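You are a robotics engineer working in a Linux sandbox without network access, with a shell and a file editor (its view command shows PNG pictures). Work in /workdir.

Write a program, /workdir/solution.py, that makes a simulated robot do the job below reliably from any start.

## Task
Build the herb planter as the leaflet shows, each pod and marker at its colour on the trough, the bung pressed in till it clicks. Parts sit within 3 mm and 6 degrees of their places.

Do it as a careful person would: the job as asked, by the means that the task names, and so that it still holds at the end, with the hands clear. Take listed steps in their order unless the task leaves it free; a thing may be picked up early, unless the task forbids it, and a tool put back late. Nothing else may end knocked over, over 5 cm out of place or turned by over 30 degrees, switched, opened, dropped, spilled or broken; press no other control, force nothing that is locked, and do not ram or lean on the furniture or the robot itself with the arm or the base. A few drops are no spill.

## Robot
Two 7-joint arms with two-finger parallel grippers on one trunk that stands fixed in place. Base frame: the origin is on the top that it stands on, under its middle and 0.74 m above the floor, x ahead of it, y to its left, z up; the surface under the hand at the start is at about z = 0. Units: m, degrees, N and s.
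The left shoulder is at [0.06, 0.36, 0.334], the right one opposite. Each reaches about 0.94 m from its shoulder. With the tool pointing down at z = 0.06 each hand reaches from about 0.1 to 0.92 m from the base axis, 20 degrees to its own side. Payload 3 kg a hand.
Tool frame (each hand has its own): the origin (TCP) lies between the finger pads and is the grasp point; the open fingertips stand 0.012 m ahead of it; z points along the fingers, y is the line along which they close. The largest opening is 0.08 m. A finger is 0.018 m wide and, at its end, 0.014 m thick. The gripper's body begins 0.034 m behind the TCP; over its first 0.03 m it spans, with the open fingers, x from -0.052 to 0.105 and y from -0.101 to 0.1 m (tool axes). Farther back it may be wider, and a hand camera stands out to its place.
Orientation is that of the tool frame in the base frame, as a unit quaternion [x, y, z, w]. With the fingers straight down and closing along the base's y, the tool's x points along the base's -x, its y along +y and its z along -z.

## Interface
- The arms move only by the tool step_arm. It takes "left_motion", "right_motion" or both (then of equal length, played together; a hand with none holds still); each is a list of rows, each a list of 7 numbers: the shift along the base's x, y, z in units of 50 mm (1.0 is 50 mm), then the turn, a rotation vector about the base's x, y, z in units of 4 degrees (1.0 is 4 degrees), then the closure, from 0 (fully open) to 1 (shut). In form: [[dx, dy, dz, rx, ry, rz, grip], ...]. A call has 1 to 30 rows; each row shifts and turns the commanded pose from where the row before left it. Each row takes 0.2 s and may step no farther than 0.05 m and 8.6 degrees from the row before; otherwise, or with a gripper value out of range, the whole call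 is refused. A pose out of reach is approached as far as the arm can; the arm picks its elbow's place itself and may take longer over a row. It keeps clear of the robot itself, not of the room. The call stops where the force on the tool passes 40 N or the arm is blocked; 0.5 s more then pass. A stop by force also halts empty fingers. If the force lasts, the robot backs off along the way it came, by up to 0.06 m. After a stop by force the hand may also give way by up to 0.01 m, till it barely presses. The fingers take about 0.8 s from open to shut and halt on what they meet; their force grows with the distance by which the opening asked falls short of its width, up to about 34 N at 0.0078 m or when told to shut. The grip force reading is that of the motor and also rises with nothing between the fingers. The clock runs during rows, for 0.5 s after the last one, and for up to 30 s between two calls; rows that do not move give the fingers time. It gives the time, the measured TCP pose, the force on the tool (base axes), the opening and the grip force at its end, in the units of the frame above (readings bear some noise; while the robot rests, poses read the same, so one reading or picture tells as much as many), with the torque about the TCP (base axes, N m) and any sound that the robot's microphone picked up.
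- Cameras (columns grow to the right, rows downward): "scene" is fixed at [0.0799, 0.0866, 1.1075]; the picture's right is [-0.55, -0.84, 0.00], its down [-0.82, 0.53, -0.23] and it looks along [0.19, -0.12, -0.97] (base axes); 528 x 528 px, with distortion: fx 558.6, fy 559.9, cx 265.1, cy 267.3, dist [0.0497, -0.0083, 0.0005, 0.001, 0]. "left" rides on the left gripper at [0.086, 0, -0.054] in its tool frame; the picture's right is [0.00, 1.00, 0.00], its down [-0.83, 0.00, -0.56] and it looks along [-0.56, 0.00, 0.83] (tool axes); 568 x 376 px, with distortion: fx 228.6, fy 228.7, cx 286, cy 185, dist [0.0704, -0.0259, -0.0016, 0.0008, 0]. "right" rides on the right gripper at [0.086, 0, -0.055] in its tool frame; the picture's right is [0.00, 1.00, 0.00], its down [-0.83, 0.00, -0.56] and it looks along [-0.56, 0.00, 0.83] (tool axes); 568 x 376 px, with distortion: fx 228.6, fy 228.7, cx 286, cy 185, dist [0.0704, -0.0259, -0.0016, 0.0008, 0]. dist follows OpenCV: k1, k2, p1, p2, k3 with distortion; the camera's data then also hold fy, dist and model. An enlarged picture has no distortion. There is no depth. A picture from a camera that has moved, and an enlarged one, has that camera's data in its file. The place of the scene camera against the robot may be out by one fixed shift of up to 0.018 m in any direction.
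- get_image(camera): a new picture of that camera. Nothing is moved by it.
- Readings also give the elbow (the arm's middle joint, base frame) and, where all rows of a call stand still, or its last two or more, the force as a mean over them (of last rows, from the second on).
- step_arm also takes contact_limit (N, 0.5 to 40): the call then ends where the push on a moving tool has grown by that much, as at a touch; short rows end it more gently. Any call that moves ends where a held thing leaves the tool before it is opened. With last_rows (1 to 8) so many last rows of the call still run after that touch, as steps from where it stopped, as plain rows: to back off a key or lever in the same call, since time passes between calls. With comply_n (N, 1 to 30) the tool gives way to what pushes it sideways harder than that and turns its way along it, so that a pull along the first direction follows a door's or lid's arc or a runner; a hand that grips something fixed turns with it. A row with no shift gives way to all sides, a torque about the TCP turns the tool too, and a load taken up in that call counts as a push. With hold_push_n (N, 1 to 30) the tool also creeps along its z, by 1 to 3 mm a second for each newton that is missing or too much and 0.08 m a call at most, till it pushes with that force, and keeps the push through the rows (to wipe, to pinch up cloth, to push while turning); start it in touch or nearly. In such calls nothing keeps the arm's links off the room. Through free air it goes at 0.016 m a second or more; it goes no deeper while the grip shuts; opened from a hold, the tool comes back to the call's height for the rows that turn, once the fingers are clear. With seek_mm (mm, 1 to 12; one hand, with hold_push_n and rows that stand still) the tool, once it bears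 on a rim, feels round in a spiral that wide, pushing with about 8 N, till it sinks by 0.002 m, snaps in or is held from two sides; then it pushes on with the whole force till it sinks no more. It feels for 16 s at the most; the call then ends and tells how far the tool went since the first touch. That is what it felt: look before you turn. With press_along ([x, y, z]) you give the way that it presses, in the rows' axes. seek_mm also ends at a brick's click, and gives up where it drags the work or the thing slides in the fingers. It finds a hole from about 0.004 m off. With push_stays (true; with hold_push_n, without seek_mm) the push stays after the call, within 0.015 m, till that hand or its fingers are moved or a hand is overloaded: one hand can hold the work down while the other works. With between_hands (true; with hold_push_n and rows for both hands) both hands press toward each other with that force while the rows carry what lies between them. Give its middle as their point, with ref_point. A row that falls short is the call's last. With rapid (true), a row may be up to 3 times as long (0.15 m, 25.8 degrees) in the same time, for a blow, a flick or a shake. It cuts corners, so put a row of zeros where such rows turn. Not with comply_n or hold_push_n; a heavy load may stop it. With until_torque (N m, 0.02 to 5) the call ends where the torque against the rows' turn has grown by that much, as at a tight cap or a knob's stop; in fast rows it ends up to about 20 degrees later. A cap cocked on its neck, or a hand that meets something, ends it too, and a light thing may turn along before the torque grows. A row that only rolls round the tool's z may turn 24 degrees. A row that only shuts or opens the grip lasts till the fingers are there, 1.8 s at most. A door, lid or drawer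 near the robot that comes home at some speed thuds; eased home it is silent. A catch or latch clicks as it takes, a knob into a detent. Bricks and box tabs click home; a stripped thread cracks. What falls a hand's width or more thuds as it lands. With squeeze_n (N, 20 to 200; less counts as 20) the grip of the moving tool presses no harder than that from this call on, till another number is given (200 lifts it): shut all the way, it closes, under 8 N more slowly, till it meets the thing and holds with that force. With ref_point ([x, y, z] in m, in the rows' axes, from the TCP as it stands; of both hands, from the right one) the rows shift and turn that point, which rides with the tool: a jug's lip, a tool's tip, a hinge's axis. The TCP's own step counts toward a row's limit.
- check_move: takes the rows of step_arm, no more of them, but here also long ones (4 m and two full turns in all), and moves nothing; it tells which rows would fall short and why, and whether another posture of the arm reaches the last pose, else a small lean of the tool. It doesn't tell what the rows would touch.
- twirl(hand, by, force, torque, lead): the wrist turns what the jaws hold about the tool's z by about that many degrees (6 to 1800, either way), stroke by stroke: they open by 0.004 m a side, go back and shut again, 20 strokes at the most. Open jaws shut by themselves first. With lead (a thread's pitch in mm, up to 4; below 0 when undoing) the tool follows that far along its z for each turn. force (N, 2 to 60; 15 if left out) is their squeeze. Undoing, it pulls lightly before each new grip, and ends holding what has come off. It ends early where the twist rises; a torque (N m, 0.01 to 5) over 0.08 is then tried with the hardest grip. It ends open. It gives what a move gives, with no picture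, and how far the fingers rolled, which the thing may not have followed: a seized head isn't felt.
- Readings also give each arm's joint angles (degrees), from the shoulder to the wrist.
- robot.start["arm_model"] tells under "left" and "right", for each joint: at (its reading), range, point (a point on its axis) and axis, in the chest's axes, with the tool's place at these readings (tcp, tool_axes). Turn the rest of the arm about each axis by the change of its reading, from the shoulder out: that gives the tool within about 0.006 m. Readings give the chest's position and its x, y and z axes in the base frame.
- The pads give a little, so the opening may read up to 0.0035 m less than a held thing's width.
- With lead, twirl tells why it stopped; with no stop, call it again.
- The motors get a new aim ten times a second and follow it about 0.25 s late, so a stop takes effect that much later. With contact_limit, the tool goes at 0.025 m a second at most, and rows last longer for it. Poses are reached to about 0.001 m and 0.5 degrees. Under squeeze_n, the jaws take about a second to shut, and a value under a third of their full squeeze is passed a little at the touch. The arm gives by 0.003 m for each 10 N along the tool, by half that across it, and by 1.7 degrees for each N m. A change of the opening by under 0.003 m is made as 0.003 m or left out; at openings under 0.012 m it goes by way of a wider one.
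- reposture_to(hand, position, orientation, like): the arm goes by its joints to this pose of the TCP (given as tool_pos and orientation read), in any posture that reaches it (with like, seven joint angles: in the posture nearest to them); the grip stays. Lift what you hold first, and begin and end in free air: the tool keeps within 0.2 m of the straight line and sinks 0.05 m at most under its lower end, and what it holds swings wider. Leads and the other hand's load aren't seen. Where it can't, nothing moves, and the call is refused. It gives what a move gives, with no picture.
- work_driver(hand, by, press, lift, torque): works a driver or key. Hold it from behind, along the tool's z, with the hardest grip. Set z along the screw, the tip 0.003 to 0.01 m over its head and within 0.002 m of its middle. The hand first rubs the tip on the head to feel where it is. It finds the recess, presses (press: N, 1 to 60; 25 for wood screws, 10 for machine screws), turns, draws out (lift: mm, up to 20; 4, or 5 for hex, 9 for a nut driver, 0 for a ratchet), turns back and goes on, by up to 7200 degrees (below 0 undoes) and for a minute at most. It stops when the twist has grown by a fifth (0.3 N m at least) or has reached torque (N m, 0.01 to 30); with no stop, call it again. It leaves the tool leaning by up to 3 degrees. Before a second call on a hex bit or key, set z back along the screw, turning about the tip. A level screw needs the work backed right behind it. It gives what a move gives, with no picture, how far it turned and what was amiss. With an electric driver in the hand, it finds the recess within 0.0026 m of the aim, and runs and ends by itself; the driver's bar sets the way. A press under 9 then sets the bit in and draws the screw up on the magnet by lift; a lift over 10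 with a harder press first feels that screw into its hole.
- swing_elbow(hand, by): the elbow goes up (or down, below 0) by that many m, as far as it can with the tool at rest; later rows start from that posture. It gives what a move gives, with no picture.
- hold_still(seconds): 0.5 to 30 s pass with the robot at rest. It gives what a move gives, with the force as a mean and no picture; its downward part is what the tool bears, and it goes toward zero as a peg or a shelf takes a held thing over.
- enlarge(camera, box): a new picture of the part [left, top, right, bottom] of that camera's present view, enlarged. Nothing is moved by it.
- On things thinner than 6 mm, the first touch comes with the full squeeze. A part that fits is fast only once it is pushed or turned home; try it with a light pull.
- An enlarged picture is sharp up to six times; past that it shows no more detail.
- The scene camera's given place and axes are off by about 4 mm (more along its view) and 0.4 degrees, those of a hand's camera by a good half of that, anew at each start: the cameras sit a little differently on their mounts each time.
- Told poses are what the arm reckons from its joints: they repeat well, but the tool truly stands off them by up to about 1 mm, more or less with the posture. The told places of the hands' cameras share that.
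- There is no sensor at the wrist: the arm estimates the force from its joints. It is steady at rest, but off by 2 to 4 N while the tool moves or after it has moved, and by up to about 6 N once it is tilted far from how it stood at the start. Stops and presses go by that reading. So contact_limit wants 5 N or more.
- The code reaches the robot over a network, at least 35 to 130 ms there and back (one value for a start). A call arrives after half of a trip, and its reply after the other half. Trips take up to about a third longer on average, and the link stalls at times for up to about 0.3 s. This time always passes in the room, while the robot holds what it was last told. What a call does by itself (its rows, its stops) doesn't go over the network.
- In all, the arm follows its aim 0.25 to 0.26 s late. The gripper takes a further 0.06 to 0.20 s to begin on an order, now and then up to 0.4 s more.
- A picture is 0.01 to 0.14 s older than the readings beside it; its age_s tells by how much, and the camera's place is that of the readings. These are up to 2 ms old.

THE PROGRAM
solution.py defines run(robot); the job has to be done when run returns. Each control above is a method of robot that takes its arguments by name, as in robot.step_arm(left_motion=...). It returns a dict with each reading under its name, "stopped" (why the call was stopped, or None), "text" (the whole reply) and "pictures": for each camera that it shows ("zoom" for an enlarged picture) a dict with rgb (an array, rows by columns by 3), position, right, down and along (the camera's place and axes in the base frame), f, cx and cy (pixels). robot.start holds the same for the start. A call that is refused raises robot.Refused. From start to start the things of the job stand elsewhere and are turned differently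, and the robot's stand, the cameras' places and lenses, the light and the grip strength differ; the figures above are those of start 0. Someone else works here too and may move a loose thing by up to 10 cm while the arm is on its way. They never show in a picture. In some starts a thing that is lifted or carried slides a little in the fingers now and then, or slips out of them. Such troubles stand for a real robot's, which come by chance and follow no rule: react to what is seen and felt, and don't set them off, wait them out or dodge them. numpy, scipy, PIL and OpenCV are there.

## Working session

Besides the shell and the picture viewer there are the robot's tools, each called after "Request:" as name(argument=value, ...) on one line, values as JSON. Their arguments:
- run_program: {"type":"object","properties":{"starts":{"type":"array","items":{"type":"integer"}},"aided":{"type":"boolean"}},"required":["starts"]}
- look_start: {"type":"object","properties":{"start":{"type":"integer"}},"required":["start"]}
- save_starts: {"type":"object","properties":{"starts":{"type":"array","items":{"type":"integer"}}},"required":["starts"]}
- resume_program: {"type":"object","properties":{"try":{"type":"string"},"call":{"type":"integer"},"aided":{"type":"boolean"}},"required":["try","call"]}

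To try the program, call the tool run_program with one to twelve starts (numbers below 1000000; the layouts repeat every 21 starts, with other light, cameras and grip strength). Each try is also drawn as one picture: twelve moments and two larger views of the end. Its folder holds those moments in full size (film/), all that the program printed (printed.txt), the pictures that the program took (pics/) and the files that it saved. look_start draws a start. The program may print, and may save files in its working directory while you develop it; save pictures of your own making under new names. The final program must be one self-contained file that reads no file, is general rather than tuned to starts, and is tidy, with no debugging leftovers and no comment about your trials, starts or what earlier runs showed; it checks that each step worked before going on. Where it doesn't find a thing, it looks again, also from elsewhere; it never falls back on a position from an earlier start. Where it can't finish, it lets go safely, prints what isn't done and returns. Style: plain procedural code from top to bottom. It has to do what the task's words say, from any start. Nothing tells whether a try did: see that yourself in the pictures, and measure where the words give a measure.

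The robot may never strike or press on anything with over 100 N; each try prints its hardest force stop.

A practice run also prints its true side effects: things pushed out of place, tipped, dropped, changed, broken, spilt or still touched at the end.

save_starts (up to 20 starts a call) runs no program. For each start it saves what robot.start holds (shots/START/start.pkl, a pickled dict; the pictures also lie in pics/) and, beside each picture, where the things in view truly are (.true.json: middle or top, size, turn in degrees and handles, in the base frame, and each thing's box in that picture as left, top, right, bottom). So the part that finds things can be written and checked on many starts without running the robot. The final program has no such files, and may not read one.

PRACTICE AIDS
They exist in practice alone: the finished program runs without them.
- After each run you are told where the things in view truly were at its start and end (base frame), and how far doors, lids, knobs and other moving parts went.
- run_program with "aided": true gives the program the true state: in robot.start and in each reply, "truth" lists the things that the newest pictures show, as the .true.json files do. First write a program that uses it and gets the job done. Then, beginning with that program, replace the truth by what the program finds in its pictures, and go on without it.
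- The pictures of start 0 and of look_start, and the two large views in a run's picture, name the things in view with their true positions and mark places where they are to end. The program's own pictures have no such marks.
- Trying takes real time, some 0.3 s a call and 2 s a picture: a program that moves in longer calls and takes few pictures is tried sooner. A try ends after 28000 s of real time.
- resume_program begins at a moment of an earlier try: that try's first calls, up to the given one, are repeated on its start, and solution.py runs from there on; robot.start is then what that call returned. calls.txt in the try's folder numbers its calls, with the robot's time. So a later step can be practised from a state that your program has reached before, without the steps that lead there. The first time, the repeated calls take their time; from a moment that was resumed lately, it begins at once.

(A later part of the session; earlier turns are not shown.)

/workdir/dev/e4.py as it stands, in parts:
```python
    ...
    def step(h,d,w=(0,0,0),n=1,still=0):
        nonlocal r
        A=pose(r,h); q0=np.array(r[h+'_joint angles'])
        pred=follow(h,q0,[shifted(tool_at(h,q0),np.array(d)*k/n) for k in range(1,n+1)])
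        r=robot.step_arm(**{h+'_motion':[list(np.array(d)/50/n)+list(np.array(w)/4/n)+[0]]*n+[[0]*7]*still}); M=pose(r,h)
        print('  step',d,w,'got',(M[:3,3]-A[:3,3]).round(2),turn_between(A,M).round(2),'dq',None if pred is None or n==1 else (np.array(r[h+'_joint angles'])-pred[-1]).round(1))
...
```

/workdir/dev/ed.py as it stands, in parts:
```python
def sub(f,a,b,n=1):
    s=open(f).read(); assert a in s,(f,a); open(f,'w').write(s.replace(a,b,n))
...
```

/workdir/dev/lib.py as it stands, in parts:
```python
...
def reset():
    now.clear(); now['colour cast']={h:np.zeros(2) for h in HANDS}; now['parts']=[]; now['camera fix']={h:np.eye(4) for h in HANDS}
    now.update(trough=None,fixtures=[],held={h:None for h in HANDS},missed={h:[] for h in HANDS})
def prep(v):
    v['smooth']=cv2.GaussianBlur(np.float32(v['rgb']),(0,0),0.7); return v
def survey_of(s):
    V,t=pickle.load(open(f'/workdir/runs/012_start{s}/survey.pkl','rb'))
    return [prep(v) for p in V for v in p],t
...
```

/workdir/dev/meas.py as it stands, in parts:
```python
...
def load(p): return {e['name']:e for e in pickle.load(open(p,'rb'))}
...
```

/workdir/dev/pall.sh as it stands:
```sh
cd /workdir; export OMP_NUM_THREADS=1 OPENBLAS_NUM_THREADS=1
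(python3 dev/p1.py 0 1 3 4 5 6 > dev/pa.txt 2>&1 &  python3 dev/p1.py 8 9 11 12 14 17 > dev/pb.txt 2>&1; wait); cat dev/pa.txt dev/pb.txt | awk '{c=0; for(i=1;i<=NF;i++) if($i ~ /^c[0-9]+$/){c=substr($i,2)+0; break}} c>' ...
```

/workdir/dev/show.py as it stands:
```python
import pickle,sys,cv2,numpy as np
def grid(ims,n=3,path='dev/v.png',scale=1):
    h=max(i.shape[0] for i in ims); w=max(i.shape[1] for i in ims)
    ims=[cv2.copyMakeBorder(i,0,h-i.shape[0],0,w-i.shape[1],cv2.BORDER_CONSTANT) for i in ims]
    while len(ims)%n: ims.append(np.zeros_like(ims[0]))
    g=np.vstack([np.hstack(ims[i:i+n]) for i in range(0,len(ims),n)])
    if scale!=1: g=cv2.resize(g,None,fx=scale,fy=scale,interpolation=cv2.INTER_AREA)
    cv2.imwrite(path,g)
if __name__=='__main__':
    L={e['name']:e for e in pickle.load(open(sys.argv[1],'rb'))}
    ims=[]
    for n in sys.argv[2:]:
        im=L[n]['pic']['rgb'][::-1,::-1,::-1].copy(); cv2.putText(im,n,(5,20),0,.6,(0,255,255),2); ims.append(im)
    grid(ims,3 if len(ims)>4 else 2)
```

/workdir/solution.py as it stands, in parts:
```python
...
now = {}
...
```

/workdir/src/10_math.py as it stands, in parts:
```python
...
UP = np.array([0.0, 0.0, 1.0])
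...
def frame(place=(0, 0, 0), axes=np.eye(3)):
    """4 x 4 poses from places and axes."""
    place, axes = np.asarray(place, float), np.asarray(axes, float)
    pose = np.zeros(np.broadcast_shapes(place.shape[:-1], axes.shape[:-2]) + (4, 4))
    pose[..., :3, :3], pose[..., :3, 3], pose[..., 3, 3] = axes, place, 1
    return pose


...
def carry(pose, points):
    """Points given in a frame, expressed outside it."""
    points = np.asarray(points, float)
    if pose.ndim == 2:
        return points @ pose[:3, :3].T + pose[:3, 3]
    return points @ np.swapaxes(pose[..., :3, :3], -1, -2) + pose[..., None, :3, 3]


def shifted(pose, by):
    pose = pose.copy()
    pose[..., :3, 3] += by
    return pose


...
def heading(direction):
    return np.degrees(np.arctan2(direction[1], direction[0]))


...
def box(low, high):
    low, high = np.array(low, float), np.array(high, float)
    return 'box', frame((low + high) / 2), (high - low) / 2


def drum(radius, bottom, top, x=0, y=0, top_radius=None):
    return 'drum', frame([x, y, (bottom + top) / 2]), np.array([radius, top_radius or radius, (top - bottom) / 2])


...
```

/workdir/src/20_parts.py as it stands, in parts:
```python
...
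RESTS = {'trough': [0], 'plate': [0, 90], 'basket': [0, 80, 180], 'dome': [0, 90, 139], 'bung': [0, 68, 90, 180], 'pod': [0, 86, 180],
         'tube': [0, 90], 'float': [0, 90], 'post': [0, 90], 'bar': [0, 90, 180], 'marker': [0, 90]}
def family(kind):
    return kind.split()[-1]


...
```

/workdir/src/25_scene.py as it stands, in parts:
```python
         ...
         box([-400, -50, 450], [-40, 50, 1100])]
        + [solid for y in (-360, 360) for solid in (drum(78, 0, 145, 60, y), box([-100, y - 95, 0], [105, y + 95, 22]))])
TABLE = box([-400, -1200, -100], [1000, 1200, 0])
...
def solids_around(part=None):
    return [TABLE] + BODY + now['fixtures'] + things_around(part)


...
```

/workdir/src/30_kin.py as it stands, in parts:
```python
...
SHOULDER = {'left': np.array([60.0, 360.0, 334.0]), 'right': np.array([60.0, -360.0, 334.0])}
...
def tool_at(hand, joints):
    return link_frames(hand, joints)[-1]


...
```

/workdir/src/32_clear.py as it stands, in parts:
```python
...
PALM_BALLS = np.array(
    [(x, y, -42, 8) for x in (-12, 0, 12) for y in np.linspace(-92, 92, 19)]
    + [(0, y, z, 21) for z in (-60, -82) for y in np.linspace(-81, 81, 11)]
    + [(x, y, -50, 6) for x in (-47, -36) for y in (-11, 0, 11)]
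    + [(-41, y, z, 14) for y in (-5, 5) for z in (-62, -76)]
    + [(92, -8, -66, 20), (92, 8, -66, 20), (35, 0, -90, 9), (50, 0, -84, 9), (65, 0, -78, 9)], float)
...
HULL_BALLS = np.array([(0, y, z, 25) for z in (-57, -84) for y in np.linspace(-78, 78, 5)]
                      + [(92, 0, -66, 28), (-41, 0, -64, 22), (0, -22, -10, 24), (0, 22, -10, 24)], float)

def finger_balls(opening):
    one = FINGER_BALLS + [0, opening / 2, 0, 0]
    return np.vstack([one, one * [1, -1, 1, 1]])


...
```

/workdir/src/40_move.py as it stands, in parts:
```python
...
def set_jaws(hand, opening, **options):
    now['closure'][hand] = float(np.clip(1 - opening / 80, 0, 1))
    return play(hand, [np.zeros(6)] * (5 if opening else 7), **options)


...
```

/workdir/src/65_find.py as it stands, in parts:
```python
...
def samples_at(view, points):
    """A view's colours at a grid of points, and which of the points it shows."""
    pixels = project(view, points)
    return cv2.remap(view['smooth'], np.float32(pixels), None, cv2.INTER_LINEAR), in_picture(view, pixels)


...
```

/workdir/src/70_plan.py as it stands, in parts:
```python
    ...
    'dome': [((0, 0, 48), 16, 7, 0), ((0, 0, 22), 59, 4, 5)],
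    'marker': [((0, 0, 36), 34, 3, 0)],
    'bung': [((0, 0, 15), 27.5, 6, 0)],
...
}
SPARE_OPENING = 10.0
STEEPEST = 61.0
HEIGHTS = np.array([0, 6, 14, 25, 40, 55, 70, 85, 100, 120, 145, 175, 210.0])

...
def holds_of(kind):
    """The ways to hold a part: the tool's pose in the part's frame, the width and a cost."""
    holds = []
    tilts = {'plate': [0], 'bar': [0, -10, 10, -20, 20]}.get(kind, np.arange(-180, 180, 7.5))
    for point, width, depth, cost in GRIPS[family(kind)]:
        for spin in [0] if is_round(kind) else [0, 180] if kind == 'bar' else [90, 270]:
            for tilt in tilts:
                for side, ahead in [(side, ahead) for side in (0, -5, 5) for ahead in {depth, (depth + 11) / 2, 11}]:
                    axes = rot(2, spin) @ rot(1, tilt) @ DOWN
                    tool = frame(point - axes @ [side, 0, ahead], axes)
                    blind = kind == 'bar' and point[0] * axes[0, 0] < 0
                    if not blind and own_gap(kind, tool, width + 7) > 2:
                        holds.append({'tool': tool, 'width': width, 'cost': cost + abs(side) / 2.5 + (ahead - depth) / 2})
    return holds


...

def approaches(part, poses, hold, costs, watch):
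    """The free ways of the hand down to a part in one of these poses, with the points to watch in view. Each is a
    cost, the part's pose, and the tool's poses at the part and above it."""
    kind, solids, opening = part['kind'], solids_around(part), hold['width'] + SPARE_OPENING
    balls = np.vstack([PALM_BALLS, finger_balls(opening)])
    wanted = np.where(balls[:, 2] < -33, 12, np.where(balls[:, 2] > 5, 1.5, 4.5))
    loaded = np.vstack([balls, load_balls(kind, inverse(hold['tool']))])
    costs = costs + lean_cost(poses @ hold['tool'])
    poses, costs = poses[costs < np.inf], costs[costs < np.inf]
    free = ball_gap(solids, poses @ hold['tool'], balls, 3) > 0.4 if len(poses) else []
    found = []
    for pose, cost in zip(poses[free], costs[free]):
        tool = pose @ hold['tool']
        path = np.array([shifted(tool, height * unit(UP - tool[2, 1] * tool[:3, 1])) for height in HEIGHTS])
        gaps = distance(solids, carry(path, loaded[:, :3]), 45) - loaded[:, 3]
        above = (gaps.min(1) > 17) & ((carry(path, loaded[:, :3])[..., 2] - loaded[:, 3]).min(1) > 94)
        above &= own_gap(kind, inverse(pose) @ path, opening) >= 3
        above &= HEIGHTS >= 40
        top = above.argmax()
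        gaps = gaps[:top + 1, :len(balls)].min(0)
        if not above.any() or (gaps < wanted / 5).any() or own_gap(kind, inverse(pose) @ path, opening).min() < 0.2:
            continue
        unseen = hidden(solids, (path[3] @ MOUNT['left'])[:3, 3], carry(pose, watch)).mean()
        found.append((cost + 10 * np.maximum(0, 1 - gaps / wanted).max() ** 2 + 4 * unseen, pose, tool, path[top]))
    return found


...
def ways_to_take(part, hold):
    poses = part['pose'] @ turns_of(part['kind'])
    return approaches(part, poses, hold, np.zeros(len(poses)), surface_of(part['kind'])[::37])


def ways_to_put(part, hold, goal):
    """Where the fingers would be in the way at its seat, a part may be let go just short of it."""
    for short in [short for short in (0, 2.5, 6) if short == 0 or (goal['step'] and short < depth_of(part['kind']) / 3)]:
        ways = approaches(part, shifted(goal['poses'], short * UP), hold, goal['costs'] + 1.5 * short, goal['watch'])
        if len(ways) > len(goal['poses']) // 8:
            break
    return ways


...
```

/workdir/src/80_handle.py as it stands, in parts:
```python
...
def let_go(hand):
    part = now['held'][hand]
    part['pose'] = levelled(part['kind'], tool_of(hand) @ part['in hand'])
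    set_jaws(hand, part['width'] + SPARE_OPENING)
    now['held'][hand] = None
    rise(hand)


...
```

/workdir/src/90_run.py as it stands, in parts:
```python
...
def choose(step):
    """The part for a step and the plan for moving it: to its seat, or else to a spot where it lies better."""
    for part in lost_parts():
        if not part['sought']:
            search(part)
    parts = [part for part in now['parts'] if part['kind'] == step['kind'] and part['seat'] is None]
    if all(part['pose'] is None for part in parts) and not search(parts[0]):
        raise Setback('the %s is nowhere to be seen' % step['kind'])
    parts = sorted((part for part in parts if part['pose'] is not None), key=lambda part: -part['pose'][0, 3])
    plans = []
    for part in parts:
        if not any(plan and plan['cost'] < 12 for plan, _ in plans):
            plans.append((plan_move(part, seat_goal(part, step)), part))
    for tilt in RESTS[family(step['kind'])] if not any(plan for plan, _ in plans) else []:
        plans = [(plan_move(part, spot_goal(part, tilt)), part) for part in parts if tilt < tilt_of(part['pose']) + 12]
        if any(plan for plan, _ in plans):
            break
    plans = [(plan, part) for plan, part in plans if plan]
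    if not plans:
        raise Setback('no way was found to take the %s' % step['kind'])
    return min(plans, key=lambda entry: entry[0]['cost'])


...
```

View /workdir/dev/v.png

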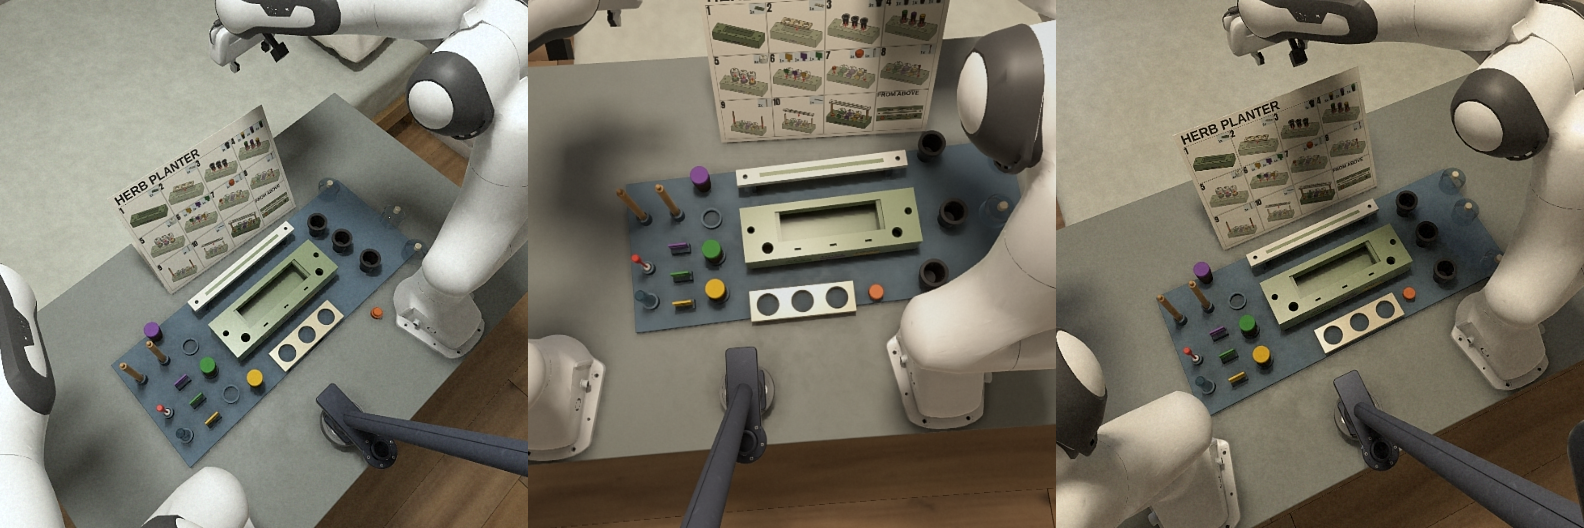

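```bash
cd /workdir; export OMP_NUM_THREADS=1 OPENBLAS_NUM_THREADS=1; python3 - <<'P'
exec(open('/workdir/dev/lib.py').read())
reset(); now.update(pickle.load(open('dev/world4.pkl','rb'))); V,t=survey_of(4)
xs,ys=np.meshgrid(np.arange(220,-100,-.8),np.arange(-200,-520,-.8),indexing='ij'); ims=[]
def rect(v,z):
    P=np.stack([xs,ys,np.full(xs.shape,z)],-1); im,ok=samples_at(v,P); im=np.uint8(im[:,:,::-1]*ok[...,None]).copy()
    for r in (60,80,100): cv2.circle(im,(200,200),int(r/.8),(0,0,255),1)
    return im,ok.mean()
R=sorted([rect(v,8.) for v in V],key=lambda e:-e[1])[:3]
import json
for s in (4,):
    f=glob.glob(f'shots/{s}/pics/*scene.png')[0]; c=json.load(open(f[:-3]+'json')); 
    v=prep({'hand':'left','rgb':cv2.imread(f)[:,:,::-1].copy(),'f':c['f'],'centre':np.array([c['cx'],c['cy']]),'told':frame(1000*np.array(c['position']),np.array([c['right'],c['down'],c['along']]).T)})
    R.append(rect(v,8.))
cv2.imwrite('dev/v.png',np.hstack([r[0] for r in R]))
B=pickle.load(open('dev/bounds.pkl','rb')); o=[]
for b in B:
    if b['why'][-1]!='y' or b['h']==b['b']: continue
    T=tool_at(b['h'],b['q']); F=np.vstack([PALM_BALLS,finger_balls(80)]); A=carry(T,F[:,:3])-SHOULDER[b['b']]*[1,1,0]
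    r=np.hypot(A[:,0],A[:,1])-F[:,3]; k=(r+0.13*A[:,2]).argmin(); o.append((round(A[k,2]),round(r[k]),round(abs(heading(A[k])))))
print(sorted(o))
P
```

```text
[(66, 106, 31), (66, 107, 75), (102, 103, 12), (102, 105, 33), (102, 106, 30), (102, 106, 57), (102, 106, 57), (102, 107, 12), (102, 108, 33), (123, 104, 9), (123, 105, 15), (123, 107, 54), (123, 108, 23), (126, 97, 32), (126, 101, 31), (126, 104, 14), (128, 99, 14), (128, 100, 13), (128, 104, 32), (128, 104, 32), (130, 103, 31), (131, 102, 12), (131, 104, 57), (131, 104, 57), (131, 105, 12), (149, 96, 32), (152, 94, 4), (153, 98, 59), (153, 102, 14)]
```

View /workdir/dev/v.png

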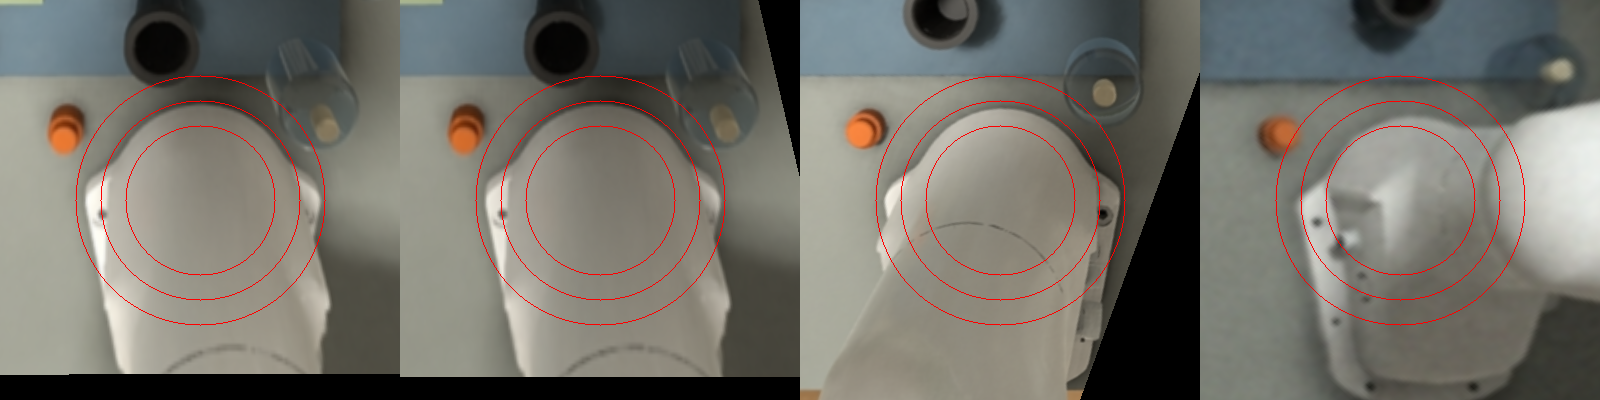

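```bash
cd /workdir; export OMP_NUM_THREADS=1 OPENBLAS_NUM_THREADS=1; python3 - <<'P'
exec(open('dev/ed.py').read())
sub('src/25_scene.py',"drum(78, 0, 145, 60, y), box([-100, y - 95, 0], [105, y + 95, 22])","drum(78, 0, 145, 60, y), box([-100, y - 92, 0], [76, y + 92, 14])")
sub('src/32_clear.py',"[(92, 0, -66, 28), (-41, 0, -64, 22), (0, -22, -10, 24), (0, 22, -10, 24)]","[(92, 0, -66, 28), (-41, 0, -64, 22)] + [(0, y, z, 12) for y in (-30, 30) for z in (2, -22)]")
f='src/70_plan.py'
sub(f,"'marker': [((0, 0, 36), 34, 3, 0)]","'marker': [((0, 0, 36), 34, 3, 0), ((0, 0, 42), 3.9, 9, 9)]")
sub(f,"if kind == 'bar' else [90, 270]","if kind == 'bar' or width < THIN else [90, 270]")
sub(f,"SPARE_OPENING = 10.0\n","SPARE_OPENING = 10.0\nTHIN = 6.0\n")
sub(f,"def approaches(part, poses, hold, costs, watch):","def approaches(part, poses, hold, opening, costs, watch):")
sub(f,"kind, solids, opening = part['kind'], solids_around(part), hold['width'] + SPARE_OPENING","kind, solids = part['kind'], solids_around(part)")
sub(f,"approaches(part, poses, hold, np.zeros","approaches(part, poses, hold, hold['width'] + SPARE_OPENING, np.zeros")
sub(f,"        ways = approaches(part, shifted(goal['poses'], short * UP), hold, goal","        ways = approaches(part, shifted(goal['poses'], short * UP), hold, opening, goal")
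sub(f,'''just short of it."""
''','''just short of it."""
    opening = hold['width'] + (SPARE_OPENING if hold['width'] > THIN else 0.6)
''')
sub('src/80_handle.py',"    set_jaws(hand, part['width'] + SPARE_OPENING)\n    now['held']","    set_jaws(hand, part['width'] + (SPARE_OPENING if part['width'] > THIN else 4.5))\n    now['held']")
sub('src/90_run.py',"for tilt in RESTS[family(step['kind'])] if not any","for tilt in RESTS[family(step['kind'])][family(step['kind']) == 'marker':] if not any")
P
bash dev/pall.sh 25 | grep -v ' pod '; grep -h 'yellow marker' dev/pa.txt | cut -c1-120
```

```text
0 yellow marker t0 r c28 lean22 yaw3 tau23 up85 | put c12 lean22 yaw3 z56.2 up70  0.7s
1 yellow marker t0 r c26 lean22 yaw2 tau23 up85 | put c11 lean22 yaw2 z55.5 up70  0.6s
3 yellow marker t0 r c30 lean15 yaw2 tau15 up85 | put c8 lean15 yaw1 z56.1 up70  3.0s
3 bung t180 r c36 lean45 yaw-118 tau135 up100 | put c16 lean35 yaw-30 z26.5 up100 STAGE t100 [285. -11.  27.] 2.8s
3 bung t90 l c33 lean37 yaw-30 tau52 up100 | put c17 lean52 yaw76 z67.1 up70  0.7s
4 dome t0 r c27 lean53 yaw-45 tau52 up100 | put c10 lean52 yaw-45 z81.3 up55  13.4s
4 yellow marker t0 r c39 lean15 yaw1 tau15 up100 | put c16 lean15 yaw0 z56.3 up70  3.3s
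4 NONE no way was found to take the bung
5 yellow marker t0 r c26 lean22 yaw3 tau23 up85 | put c11 lean22 yaw3 z56.1 up70  0.5s
6 basket t0 l c30 lean30 yaw-7 tau30 up100 | put c9 lean30 yaw63 z35.2 up70  4.4s
6 green marker t0 r c34 lean0 yaw3 tau0 up85 | put c18 lean0 yaw-177 z56.3 up70  0.6s
6 NONE no way was found to take the yellow marker
6 NONE no way was found to take the bung
6 tube t0 r c30 lean15 yaw161 tau15 up100 | put c19 lean15 yaw18 z14.1 up85  5.9s
8 dome t13 l c27 lean17 yaw33 tau30 up100 | put c7 lean30 yaw123 z81.8 up55  9.0s
8 yellow marker t0 r c30 lean15 yaw3 tau15 up85 | put c11 lean15 yaw3 z56.8 up70  0.7s
8 bung t86 l c18 lean4 yaw6 tau90 up100 | put c11 lean22 yaw30 z20.9 up85 STAGE t68 [276. -91.  20.] 7.3s
8 bung t68 l c35 lean8 yaw30 tau60 up100 | put c23 lean60 yaw168 z67.0 up85  2.1s
9 basket t78 r c43 lean44 yaw-165 tau120 up116 | put c9 lean40 yaw150 z28.2 up100 STAGE t80 [274.  83.  27.] 24.2s
9 basket t80 r c28 lean28 yaw150 tau52 up100 | put c15 lean52 yaw151 z37.7 up70  1.1s
9 yellow marker t0 r c27 lean22 yaw1 tau23 up100 | put c13 lean22 yaw1 z56.2 up70  0.5s
11 basket t26 l c62 lean34 yaw3 tau60 up100 | put c41 lean60 yaw152 z41.3 up70  2.8s
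11 yellow marker t0 r c26 lean22 yaw3 tau23 up100 | put c12 lean22 yaw2 z56.3 up70  0.5s
12 yellow marker t0 l c32 lean15 yaw-179 tau15 up100 | put c9 lean15 yaw-180 z55.3 up70  0.6s
14 dome t10 r c27 lean9 yaw-101 tau8 up99 | put c4 lean8 yaw-149 z82.2 up55  2.3s
17 yellow marker t0 r c26 lean22 yaw-1 tau23 up100 | put c12 lean22 yaw-1 z56.5 up70  0.5s
17 bung t62 r c40 lean40 yaw-179 tau90 up108 | put c6 lean22 yaw180 z20.7 up100 STAGE t68 [280.  10.  20.] 20.4s
17 bung t68 r c26 lean23 yaw-180 tau45 up100 | put c16 lean45 yaw-106 z66.7 up55  0.8s
0 yellow marker t0 r c28 lean22 yaw3 tau23 up85 | put c12 lean22 yaw3 z56.2 up70  0.7s
1 yellow marker t0 r c26 lean22 yaw2 tau23 up85 | put c11 lean22 yaw2 z55.5 up70  0.6s
3 yellow marker t0 r c30 lean15 yaw2 tau15 up85 | put c8 lean15 yaw1 z56.1 up70  3.0s
4 yellow marker t0 r c39 lean15 yaw1 tau15 up100 | put c16 lean15 yaw0 z56.3 up70  3.3s
5 yellow marker t0 r c26 lean22 yaw3 tau23 up85 | put c11 lean22 yaw3 z56.1 up70  0.5s
6 NONE no way was found to take the yellow marker
```

```bash
cd /workdir && wc -l src/*.py && cat src/00_head.py src/10_math.py src/20_parts.py src/25_scene.py
```

```text
    6 src/00_head.py
  154 src/10_math.py
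  124 src/20_parts.py
   51 src/25_scene.py
   81 src/30_kin.py
  133 src/32_clear.py
  139 src/40_move.py
   75 src/50_cam.py
   69 src/55_colour.py
  191 src/60_fit.py
  210 src/65_find.py
  174 src/70_plan.py
   77 src/75_survey.py
  218 src/80_handle.py
  101 src/90_run.py
 1803 total
"""Builds the herb planter with two arms. Lengths are in mm and angles in degrees throughout."""
from functools import lru_cache

import cv2
import numpy as np
from scipy.spatial.transform import Rotation
# ---------------------------------------------------------------- small geometry

UP = np.array([0.0, 0.0, 1.0])
DOWN = np.diag([-1.0, 1.0, -1.0])


def unit(v):
    v = np.asarray(v, float)
    return v / np.maximum(np.linalg.norm(v, axis=-1, keepdims=True), 1e-12)


def rot(axis, degrees):
    """Rotation matrices about the axis 0, 1 or 2."""
    a = np.radians(np.asarray(degrees, float))
    m = np.zeros(a.shape + (3, 3))
    i, j = (axis + 1) % 3, (axis + 2) % 3
    m[..., axis, axis] = 1
    m[..., i, i] = m[..., j, j] = np.cos(a)
    m[..., j, i] = np.sin(a)
    m[..., i, j] = -np.sin(a)
    return m


def turn(vector):
    return Rotation.from_rotvec(vector, degrees=True).as_matrix()


def turn_between(start, end):
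    return Rotation.from_matrix(end[:3, :3] @ start[:3, :3].T).as_rotvec(degrees=True)


def frame(place=(0, 0, 0), axes=np.eye(3)):
    """4 x 4 poses from places and axes."""
    place, axes = np.asarray(place, float), np.asarray(axes, float)
    pose = np.zeros(np.broadcast_shapes(place.shape[:-1], axes.shape[:-2]) + (4, 4))
    pose[..., :3, :3], pose[..., :3, 3], pose[..., 3, 3] = axes, place, 1
    return pose


def inverse(pose):
    back = np.swapaxes(pose[..., :3, :3], -1, -2)
    return frame(-(back @ pose[..., :3, 3:])[..., 0], back)


def trued(pose):
    """The same pose without the rounding errors that pile up in its axes."""
    return frame(pose[:3, 3], Rotation.from_matrix(pose[:3, :3]).as_matrix())


def carry(pose, points):
    """Points given in a frame, expressed outside it."""
    points = np.asarray(points, float)
    if pose.ndim == 2:
        return points @ pose[:3, :3].T + pose[:3, 3]
    return points @ np.swapaxes(pose[..., :3, :3], -1, -2) + pose[..., None, :3, 3]


def shifted(pose, by):
    pose = pose.copy()
    pose[..., :3, 3] += by
    return pose


def tip_onto(start, end):
    """The least rotation that takes one direction to another."""
    start, end = unit(start), unit(end)
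    axis = np.cross(start, end)
    if np.linalg.norm(axis) < 1e-9:
        axis = np.cross(start, [0.8, 0.6, 0.01])
    return turn(unit(axis) * angle(start, end))


def angle(a, b):
    return np.degrees(np.arccos(np.clip((unit(a) * unit(b)).sum(-1), -1, 1)))


def heading(direction):
    return np.degrees(np.arctan2(direction[1], direction[0]))


def wrapped(degrees):
    return (degrees + 180) % 360 - 180


def box(low, high):
    low, high = np.array(low, float), np.array(high, float)
    return 'box', frame((low + high) / 2), (high - low) / 2


def drum(radius, bottom, top, x=0, y=0, top_radius=None):
    return 'drum', frame([x, y, (bottom + top) / 2]), np.array([radius, top_radius or radius, (top - bottom) / 2])


def placed(pose, solids):
    return [(shape, pose @ at, size) for shape, at, size in solids]


def distance(solids, points, cap=1000.0):
    """Signed distance from points to the nearest of some boxes and drums, up to a cap."""
    flat = points.reshape(-1, 3).astype(np.float32)
    best = np.full(len(flat), cap, np.float32)
    columns = np.ascontiguousarray(flat.T)
    low, high = columns.min(1), columns.max(1)
    for shape, at, size in solids:
        reach = np.abs(at[:3, :3]) @ (size if shape == 'box' else [size[:2].max(), size[:2].max(), size[2]]) + cap
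        if (at[:3, 3] - reach > high).any() or (at[:3, 3] + reach < low).any():
            continue
        near = np.abs(columns[0] - np.float32(at[0, 3])) < reach[0]
        near &= np.abs(columns[1] - np.float32(at[1, 3])) < reach[1]
        near &= np.abs(columns[2] - np.float32(at[2, 3])) < reach[2]
        index = np.flatnonzero(near)
        x, y, z = at[:3, :3].T @ (columns[:, index] - at[:3, 3:])
        if shape == 'drum':
            over = np.array([np.hypot(x, y) - np.interp(z, [-size[2], size[2]], size[:2]), np.abs(z) - size[2]])
        else:
            over = np.abs([x, y, z]) - size[:, None]
        gap = np.sqrt((np.maximum(over, 0) ** 2).sum(0)) + np.minimum(over.max(0), 0)
        best[index] = np.minimum(best[index], gap)
    return best.reshape(points.shape[:-1])


def ray_entry(solid, eye, directions):
    """How far rays go before they enter a solid; infinite where they miss it."""
    shape, at, size = solid
    start, way = (eye - at[:3, 3]) @ at[:3, :3], directions @ at[:3, :3] + 1e-12
    one, two = (-size - start) / way, (size - start) / way
    near, far = np.minimum(one, two), np.maximum(one, two)
    if shape == 'box':
        depth = near.max(1)
        return np.where((depth <= far.min(1)) & (depth > 0), depth, np.inf)
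    slope = (size[1] - size[0]) / (2 * size[2])
    radius, growth = size[:2].mean() + slope * start[2], slope * way[:, 2]
    a, b = (way[:, :2] ** 2).sum(1) - growth ** 2, way[:, :2] @ start[:2] - radius * growth
    c = start[:2] @ start[:2] - radius ** 2
    near, far, square = near[:, 2], far[:, 2], b * b - a * c
    side = (-b - np.sqrt(np.abs(square))) / (a + 1e-15)
    depth = np.where(a * near ** 2 + 2 * b * near + c <= 0, near,
                     np.where((square > 0) & (side >= near) & (side <= far), side, np.inf))
    return np.where(depth > 0, depth, np.inf)


def hidden(solids, eye, points):
    """Which points lie behind a solid, seen from the eye."""
    ranges = np.linalg.norm(points - eye, axis=1)
    directions = (points - eye) / ranges[:, None]
    covered = np.zeros(len(points), bool)
    if len(solids) and len(points):
        centres = np.array([at[:3, 3] for _, at, _ in solids]) - eye
        along = np.clip(centres @ directions.T, 0, ranges)
        misses = (centres ** 2).sum(1)[:, None] - along * (2 * centres @ directions.T - along)
        for solid, miss in zip(solids, misses.min(1)):
            if miss < solid[2] @ solid[2]:
                covered |= ray_entry(solid, eye, directions) < ranges - 1
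    return covered
# ---------------------------------------------------------------- the kit

HERBS = ('green', 'purple', 'yellow')
TOP = 72.0
MAT_TOP = 10.0
PITCH = 66.0


def slab(length, width, bottom, top, x=0, y=0):
    return box([x - length / 2, y - width / 2, bottom], [x + length / 2, y + width / 2, top])


def hole(radius, height, x=0, y=0):
    return 'mark', drum(radius, height - 0.02, height + 0.02, x, y)


# Each kind of part as coloured pieces, standing upright on its own origin. A mark is drawn on a face.
PIECES = {
    'trough': [('trough', slab(330, 105, TOP - 0.1, TOP)), ('mark', slab(200.7, 58.7, TOP, TOP + 0.02, 0, 8)),
               hole(7.18, TOP, -148, 8), hole(7.18, TOP, 148, 8), hole(10.9, TOP, -121, -30), hole(10.07, TOP, 121, -30)]
    + [('mark', slab(12.5, 4.5, TOP, TOP + 0.02, k * PITCH, -39)) for k in (-1, 0, 1)],
    'plate': [('cream', slab(199.8, 57.6, 0, 15))] + [hole(21.4, z, k * PITCH) for k in (-1, 0, 1) for z in (0, 15)],
    'basket': [('black', drum(25.9, 47, 55)), ('black', drum(16.95, 0, 47, top_radius=21)),
               hole(19.45, 55)],
    'dome': [('cream', drum(8, 39, 51.6)), ('cream', drum(8, 51.6, 53, top_radius=6.5)), ('clear', drum(29.5, 0, 34)),
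             ('clear', drum(29.5, 34, 39, top_radius=24))],
    'bung': [('orange', drum(13.75, 8, 20)), ('orange', drum(13.75, 20, 21, top_radius=12.75)),
             ('orange', drum(10.6, 1.5, 8)), ('orange', drum(9.1, 0, 1.5, top_radius=10.6))],
    'tube': [('teal', drum(7, 2, 82)), ('clear', drum(9.8, 0, 84))],
    'float': [('red', drum(6.25, 78, 100)), ('red', drum(2.5, 22, 78)), ('white', drum(6.5, 0, 22))],
    'post': [('wood', drum(7, 2, 158)), ('wood', drum(5.5, 0, 2, top_radius=7)), ('wood', drum(4, 158, 168.5)),
             ('wood', drum(4, 168.5, 170, top_radius=2.7))],
    'bar': [('white', slab(330, 32, 0, 13)), ('mark', slab(241, 8, 13, 13.02))]
    + [hole(4.57, z, x) for x in (-148, 148) for z in (0, 13)],
    'leaflet': [('cream', slab(420, 0.2, 5, 315))],
}
for herb in HERBS:
    PIECES[herb + ' pod'] = [(herb, drum(17.4, 54, 62)), (herb, drum(17.4, 62, 63, top_radius=16.3)),
                             ('brown', drum(17.38, 43, 54)), ('brown', drum(13.6, 1, 43, top_radius=17.38)),
                             ('brown', drum(12.5, 0, 1, top_radius=13.6))]
    PIECES[herb + ' marker'] = [(herb, slab(33.8, 3.9, 16, 46)), (herb, slab(12, 3.9, 0, 16))]


def solids_of(kind):
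    return [solid for colour, solid in PIECES[kind] if colour != 'mark']


@lru_cache(None)
def corners_of(kind):
    """The corners of the box that just holds a part."""
    halves = [(at[:3, 3], size if shape == 'box' else np.array([size[:2].max(), size[:2].max(), size[2]]))
              for shape, at, size in solids_of(kind)]
    ends = np.min([middle - half for middle, half in halves], 0), np.max([middle + half for middle, half in halves], 0)
    return np.array([[ends[i][0], ends[j][1], ends[k][2]] for i in (0, 1) for j in (0, 1) for k in (0, 1)])


def middle_of(kind):
    return corners_of(kind).mean(0)


def span_of(kind):
    return np.ptp(corners_of(kind), axis=0).max()


# The mat, the stands of the lamp bar, the holders and what stands in them, in the frame of the trough as it is found.
GROUND = [box([-400, -141, -5], [385, 158, MAT_TOP])] + [slab(14, 24, 10, 48, u, 117.3) for u in (-125, 125)]
HOLDERS = ([drum(13, 10, 28, -290, 72), drum(13, 10, 28, -355, 72), drum(12, 10, 28, -355, -28), drum(15, 10, 28, -355, -93)]
           + [slab(42, 14, 10, 27, -290, v) for v in (2, -53, -108)] + [drum(22, 10, 19, -225, v) for v in (-92.5, -17.5, 57.5)])
HOLDER_PLACES = {'post': [(-290, 72, 10), (-355, 72, 10)], 'float': [(-355, -28, 10)], 'tube': [(-355, -93, 10)],
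                 'marker': [(-290, v, 11) for v in (2, -53, -108)], 'bar': [(0, 117.3, 49)]}
TROUGH_WALLS = [box([-165, -52.5, 0], [165, -21.4, TOP]), box([-165, 37.4, 0], [165, 52.5, TOP]), slab(330, 105, 0, 14),
                box([-165, -52.5, 0], [-100.4, 52.5, TOP]), box([100.4, -52.5, 0], [165, 52.5, TOP])]

# Where each kind belongs on the trough (the height of its bottom) and the height of the rim that it has to pass.
SEAT_HEIGHTS = {'plate': (66, TOP), 'basket': (35, 81), 'pod': (39, 90), 'dome': (81, 102), 'marker': (56, TOP),
                'bung': (64, TOP), 'tube': (14, TOP), 'float': (16, 98), 'post': (50, TOP), 'bar': (208, 220)}

# The tilts at which each kind can come to rest.
RESTS = {'trough': [0], 'plate': [0, 90], 'basket': [0, 80, 180], 'dome': [0, 90, 139], 'bung': [0, 68, 90, 180], 'pod': [0, 86, 180],
         'tube': [0, 90], 'float': [0, 90], 'post': [0, 90], 'bar': [0, 90, 180], 'marker': [0, 90]}


def family(kind):
    return kind.split()[-1]


def depth_of(kind):
    """How far a part goes down from the rim to its seat."""
    bottom, rim = SEAT_HEIGHTS[family(kind)]
    return rim - bottom


def is_round(kind):
    return solids_of(kind)[0][0] == 'drum'


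@lru_cache(None)
def surface_of(kind, spacing=5.0):
    """Points all over a part's surface."""
    clouds = []
    for shape, at, size in solids_of(kind):
        steps = [np.linspace(-1, 1, int(2 * half / spacing) + 2) for half in size]
        if shape == 'box':
            cloud = np.stack(np.meshgrid(*steps), -1).reshape(-1, 3)
            cloud = cloud[np.abs(cloud).max(1) == 1] * size
        else:
            around = np.linspace(0, 2 * np.pi, 4 * int(1.5 * size[0] / spacing + 2), endpoint=False)
            rings = [(np.interp(z, [-1, 1], size[:2]), z * size[2]) for z in steps[2]]
            rings += [(share * size[k], z * size[2]) for k, z in enumerate((-1, 1)) for share in (0.3, 0.65)]
            cloud = np.array([(r * np.cos(a), r * np.sin(a), z) for r, z in rings for a in around])
        clouds.append(carry(at, cloud))
    return np.vstack(clouds)


def tilt_of(pose):
    return angle(pose[..., :3, 2], UP)


def resting(kind, tilt, yaw, spot):
    """A part's pose with its middle over a spot and its lowest point at the spot's height."""
    axes = rot(2, yaw) @ rot(0, tilt)
    place = np.array(spot, float) - axes @ middle_of(kind)
    place[2] = spot[2] - (surface_of(kind) @ axes[2]).min()
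    return frame(place, axes)
# ---------------------------------------------------------------- what stands where

# What is known at the moment: the robot's last readings, the hands' state and the things' poses.
now = {}

# The robot's own fixed parts, the table, and a layer over the table that travelling hands stay out of.
BODY = ([box([-160, -35, 90], [82, 35, 150]), drum(52, 0, 100), box([-400, -35, 100], [30, 35, 450]),
         box([-400, -50, 450], [-40, 50, 1100])]
        + [solid for y in (-360, 360) for solid in (drum(78, 0, 145, 60, y), box([-100, y - 92, 0], [76, y + 92, 14]))])
TABLE = box([-400, -1200, -100], [1000, 1200, 0])
LAYER = box([100, -700, 0], [700, 500, 76])

# Room left for the kit and the leaflet until they have been seen.
UNSEEN = [box([140, -600, 0], [520, 400, 110]), box([320, 80, 0], [460, 400, 185]), box([520, -450, 0], [800, 300, 200]),
          box([570, -450, 0], [800, 300, 320])]


class Setback(Exception):
    """Something did not go as planned, and the step has to be tried afresh."""


def things_around(part=None):
    """The trough and the parts whose places are known, but for one, as solids."""
    solids = [] if now['trough'] is None else placed(now['trough'], TROUGH_WALLS)
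    for other in now['parts']:
        if other is not part and other['pose'] is not None:
            solids += placed(other['pose'], solids_of(other['kind']))
    return solids


def solids_around(part=None):
    return [TABLE] + BODY + now['fixtures'] + things_around(part)


def support_gap(part, pose):
    """How far a part in this pose floats over what could bear it; negative where it sinks in."""
    bearers = [TABLE] + placed(now['mat'], GROUND) + things_around(part)
    return distance(bearers, carry(pose, surface_of(part['kind'])), 30).min()


def load_balls(kind, in_hand):
    points = carry(in_hand, surface_of(kind, 11.0))
    return np.hstack([points, np.full((len(points), 1), 2.0)])


def set_trough(pose):
    """Notes the trough's pose; the parts that sit on it go along."""
    for part in now['parts']:
        if part['seat'] is not None:
            part['pose'] = pose @ inverse(now['trough']) @ part['pose']
    now['trough'] = pose
```

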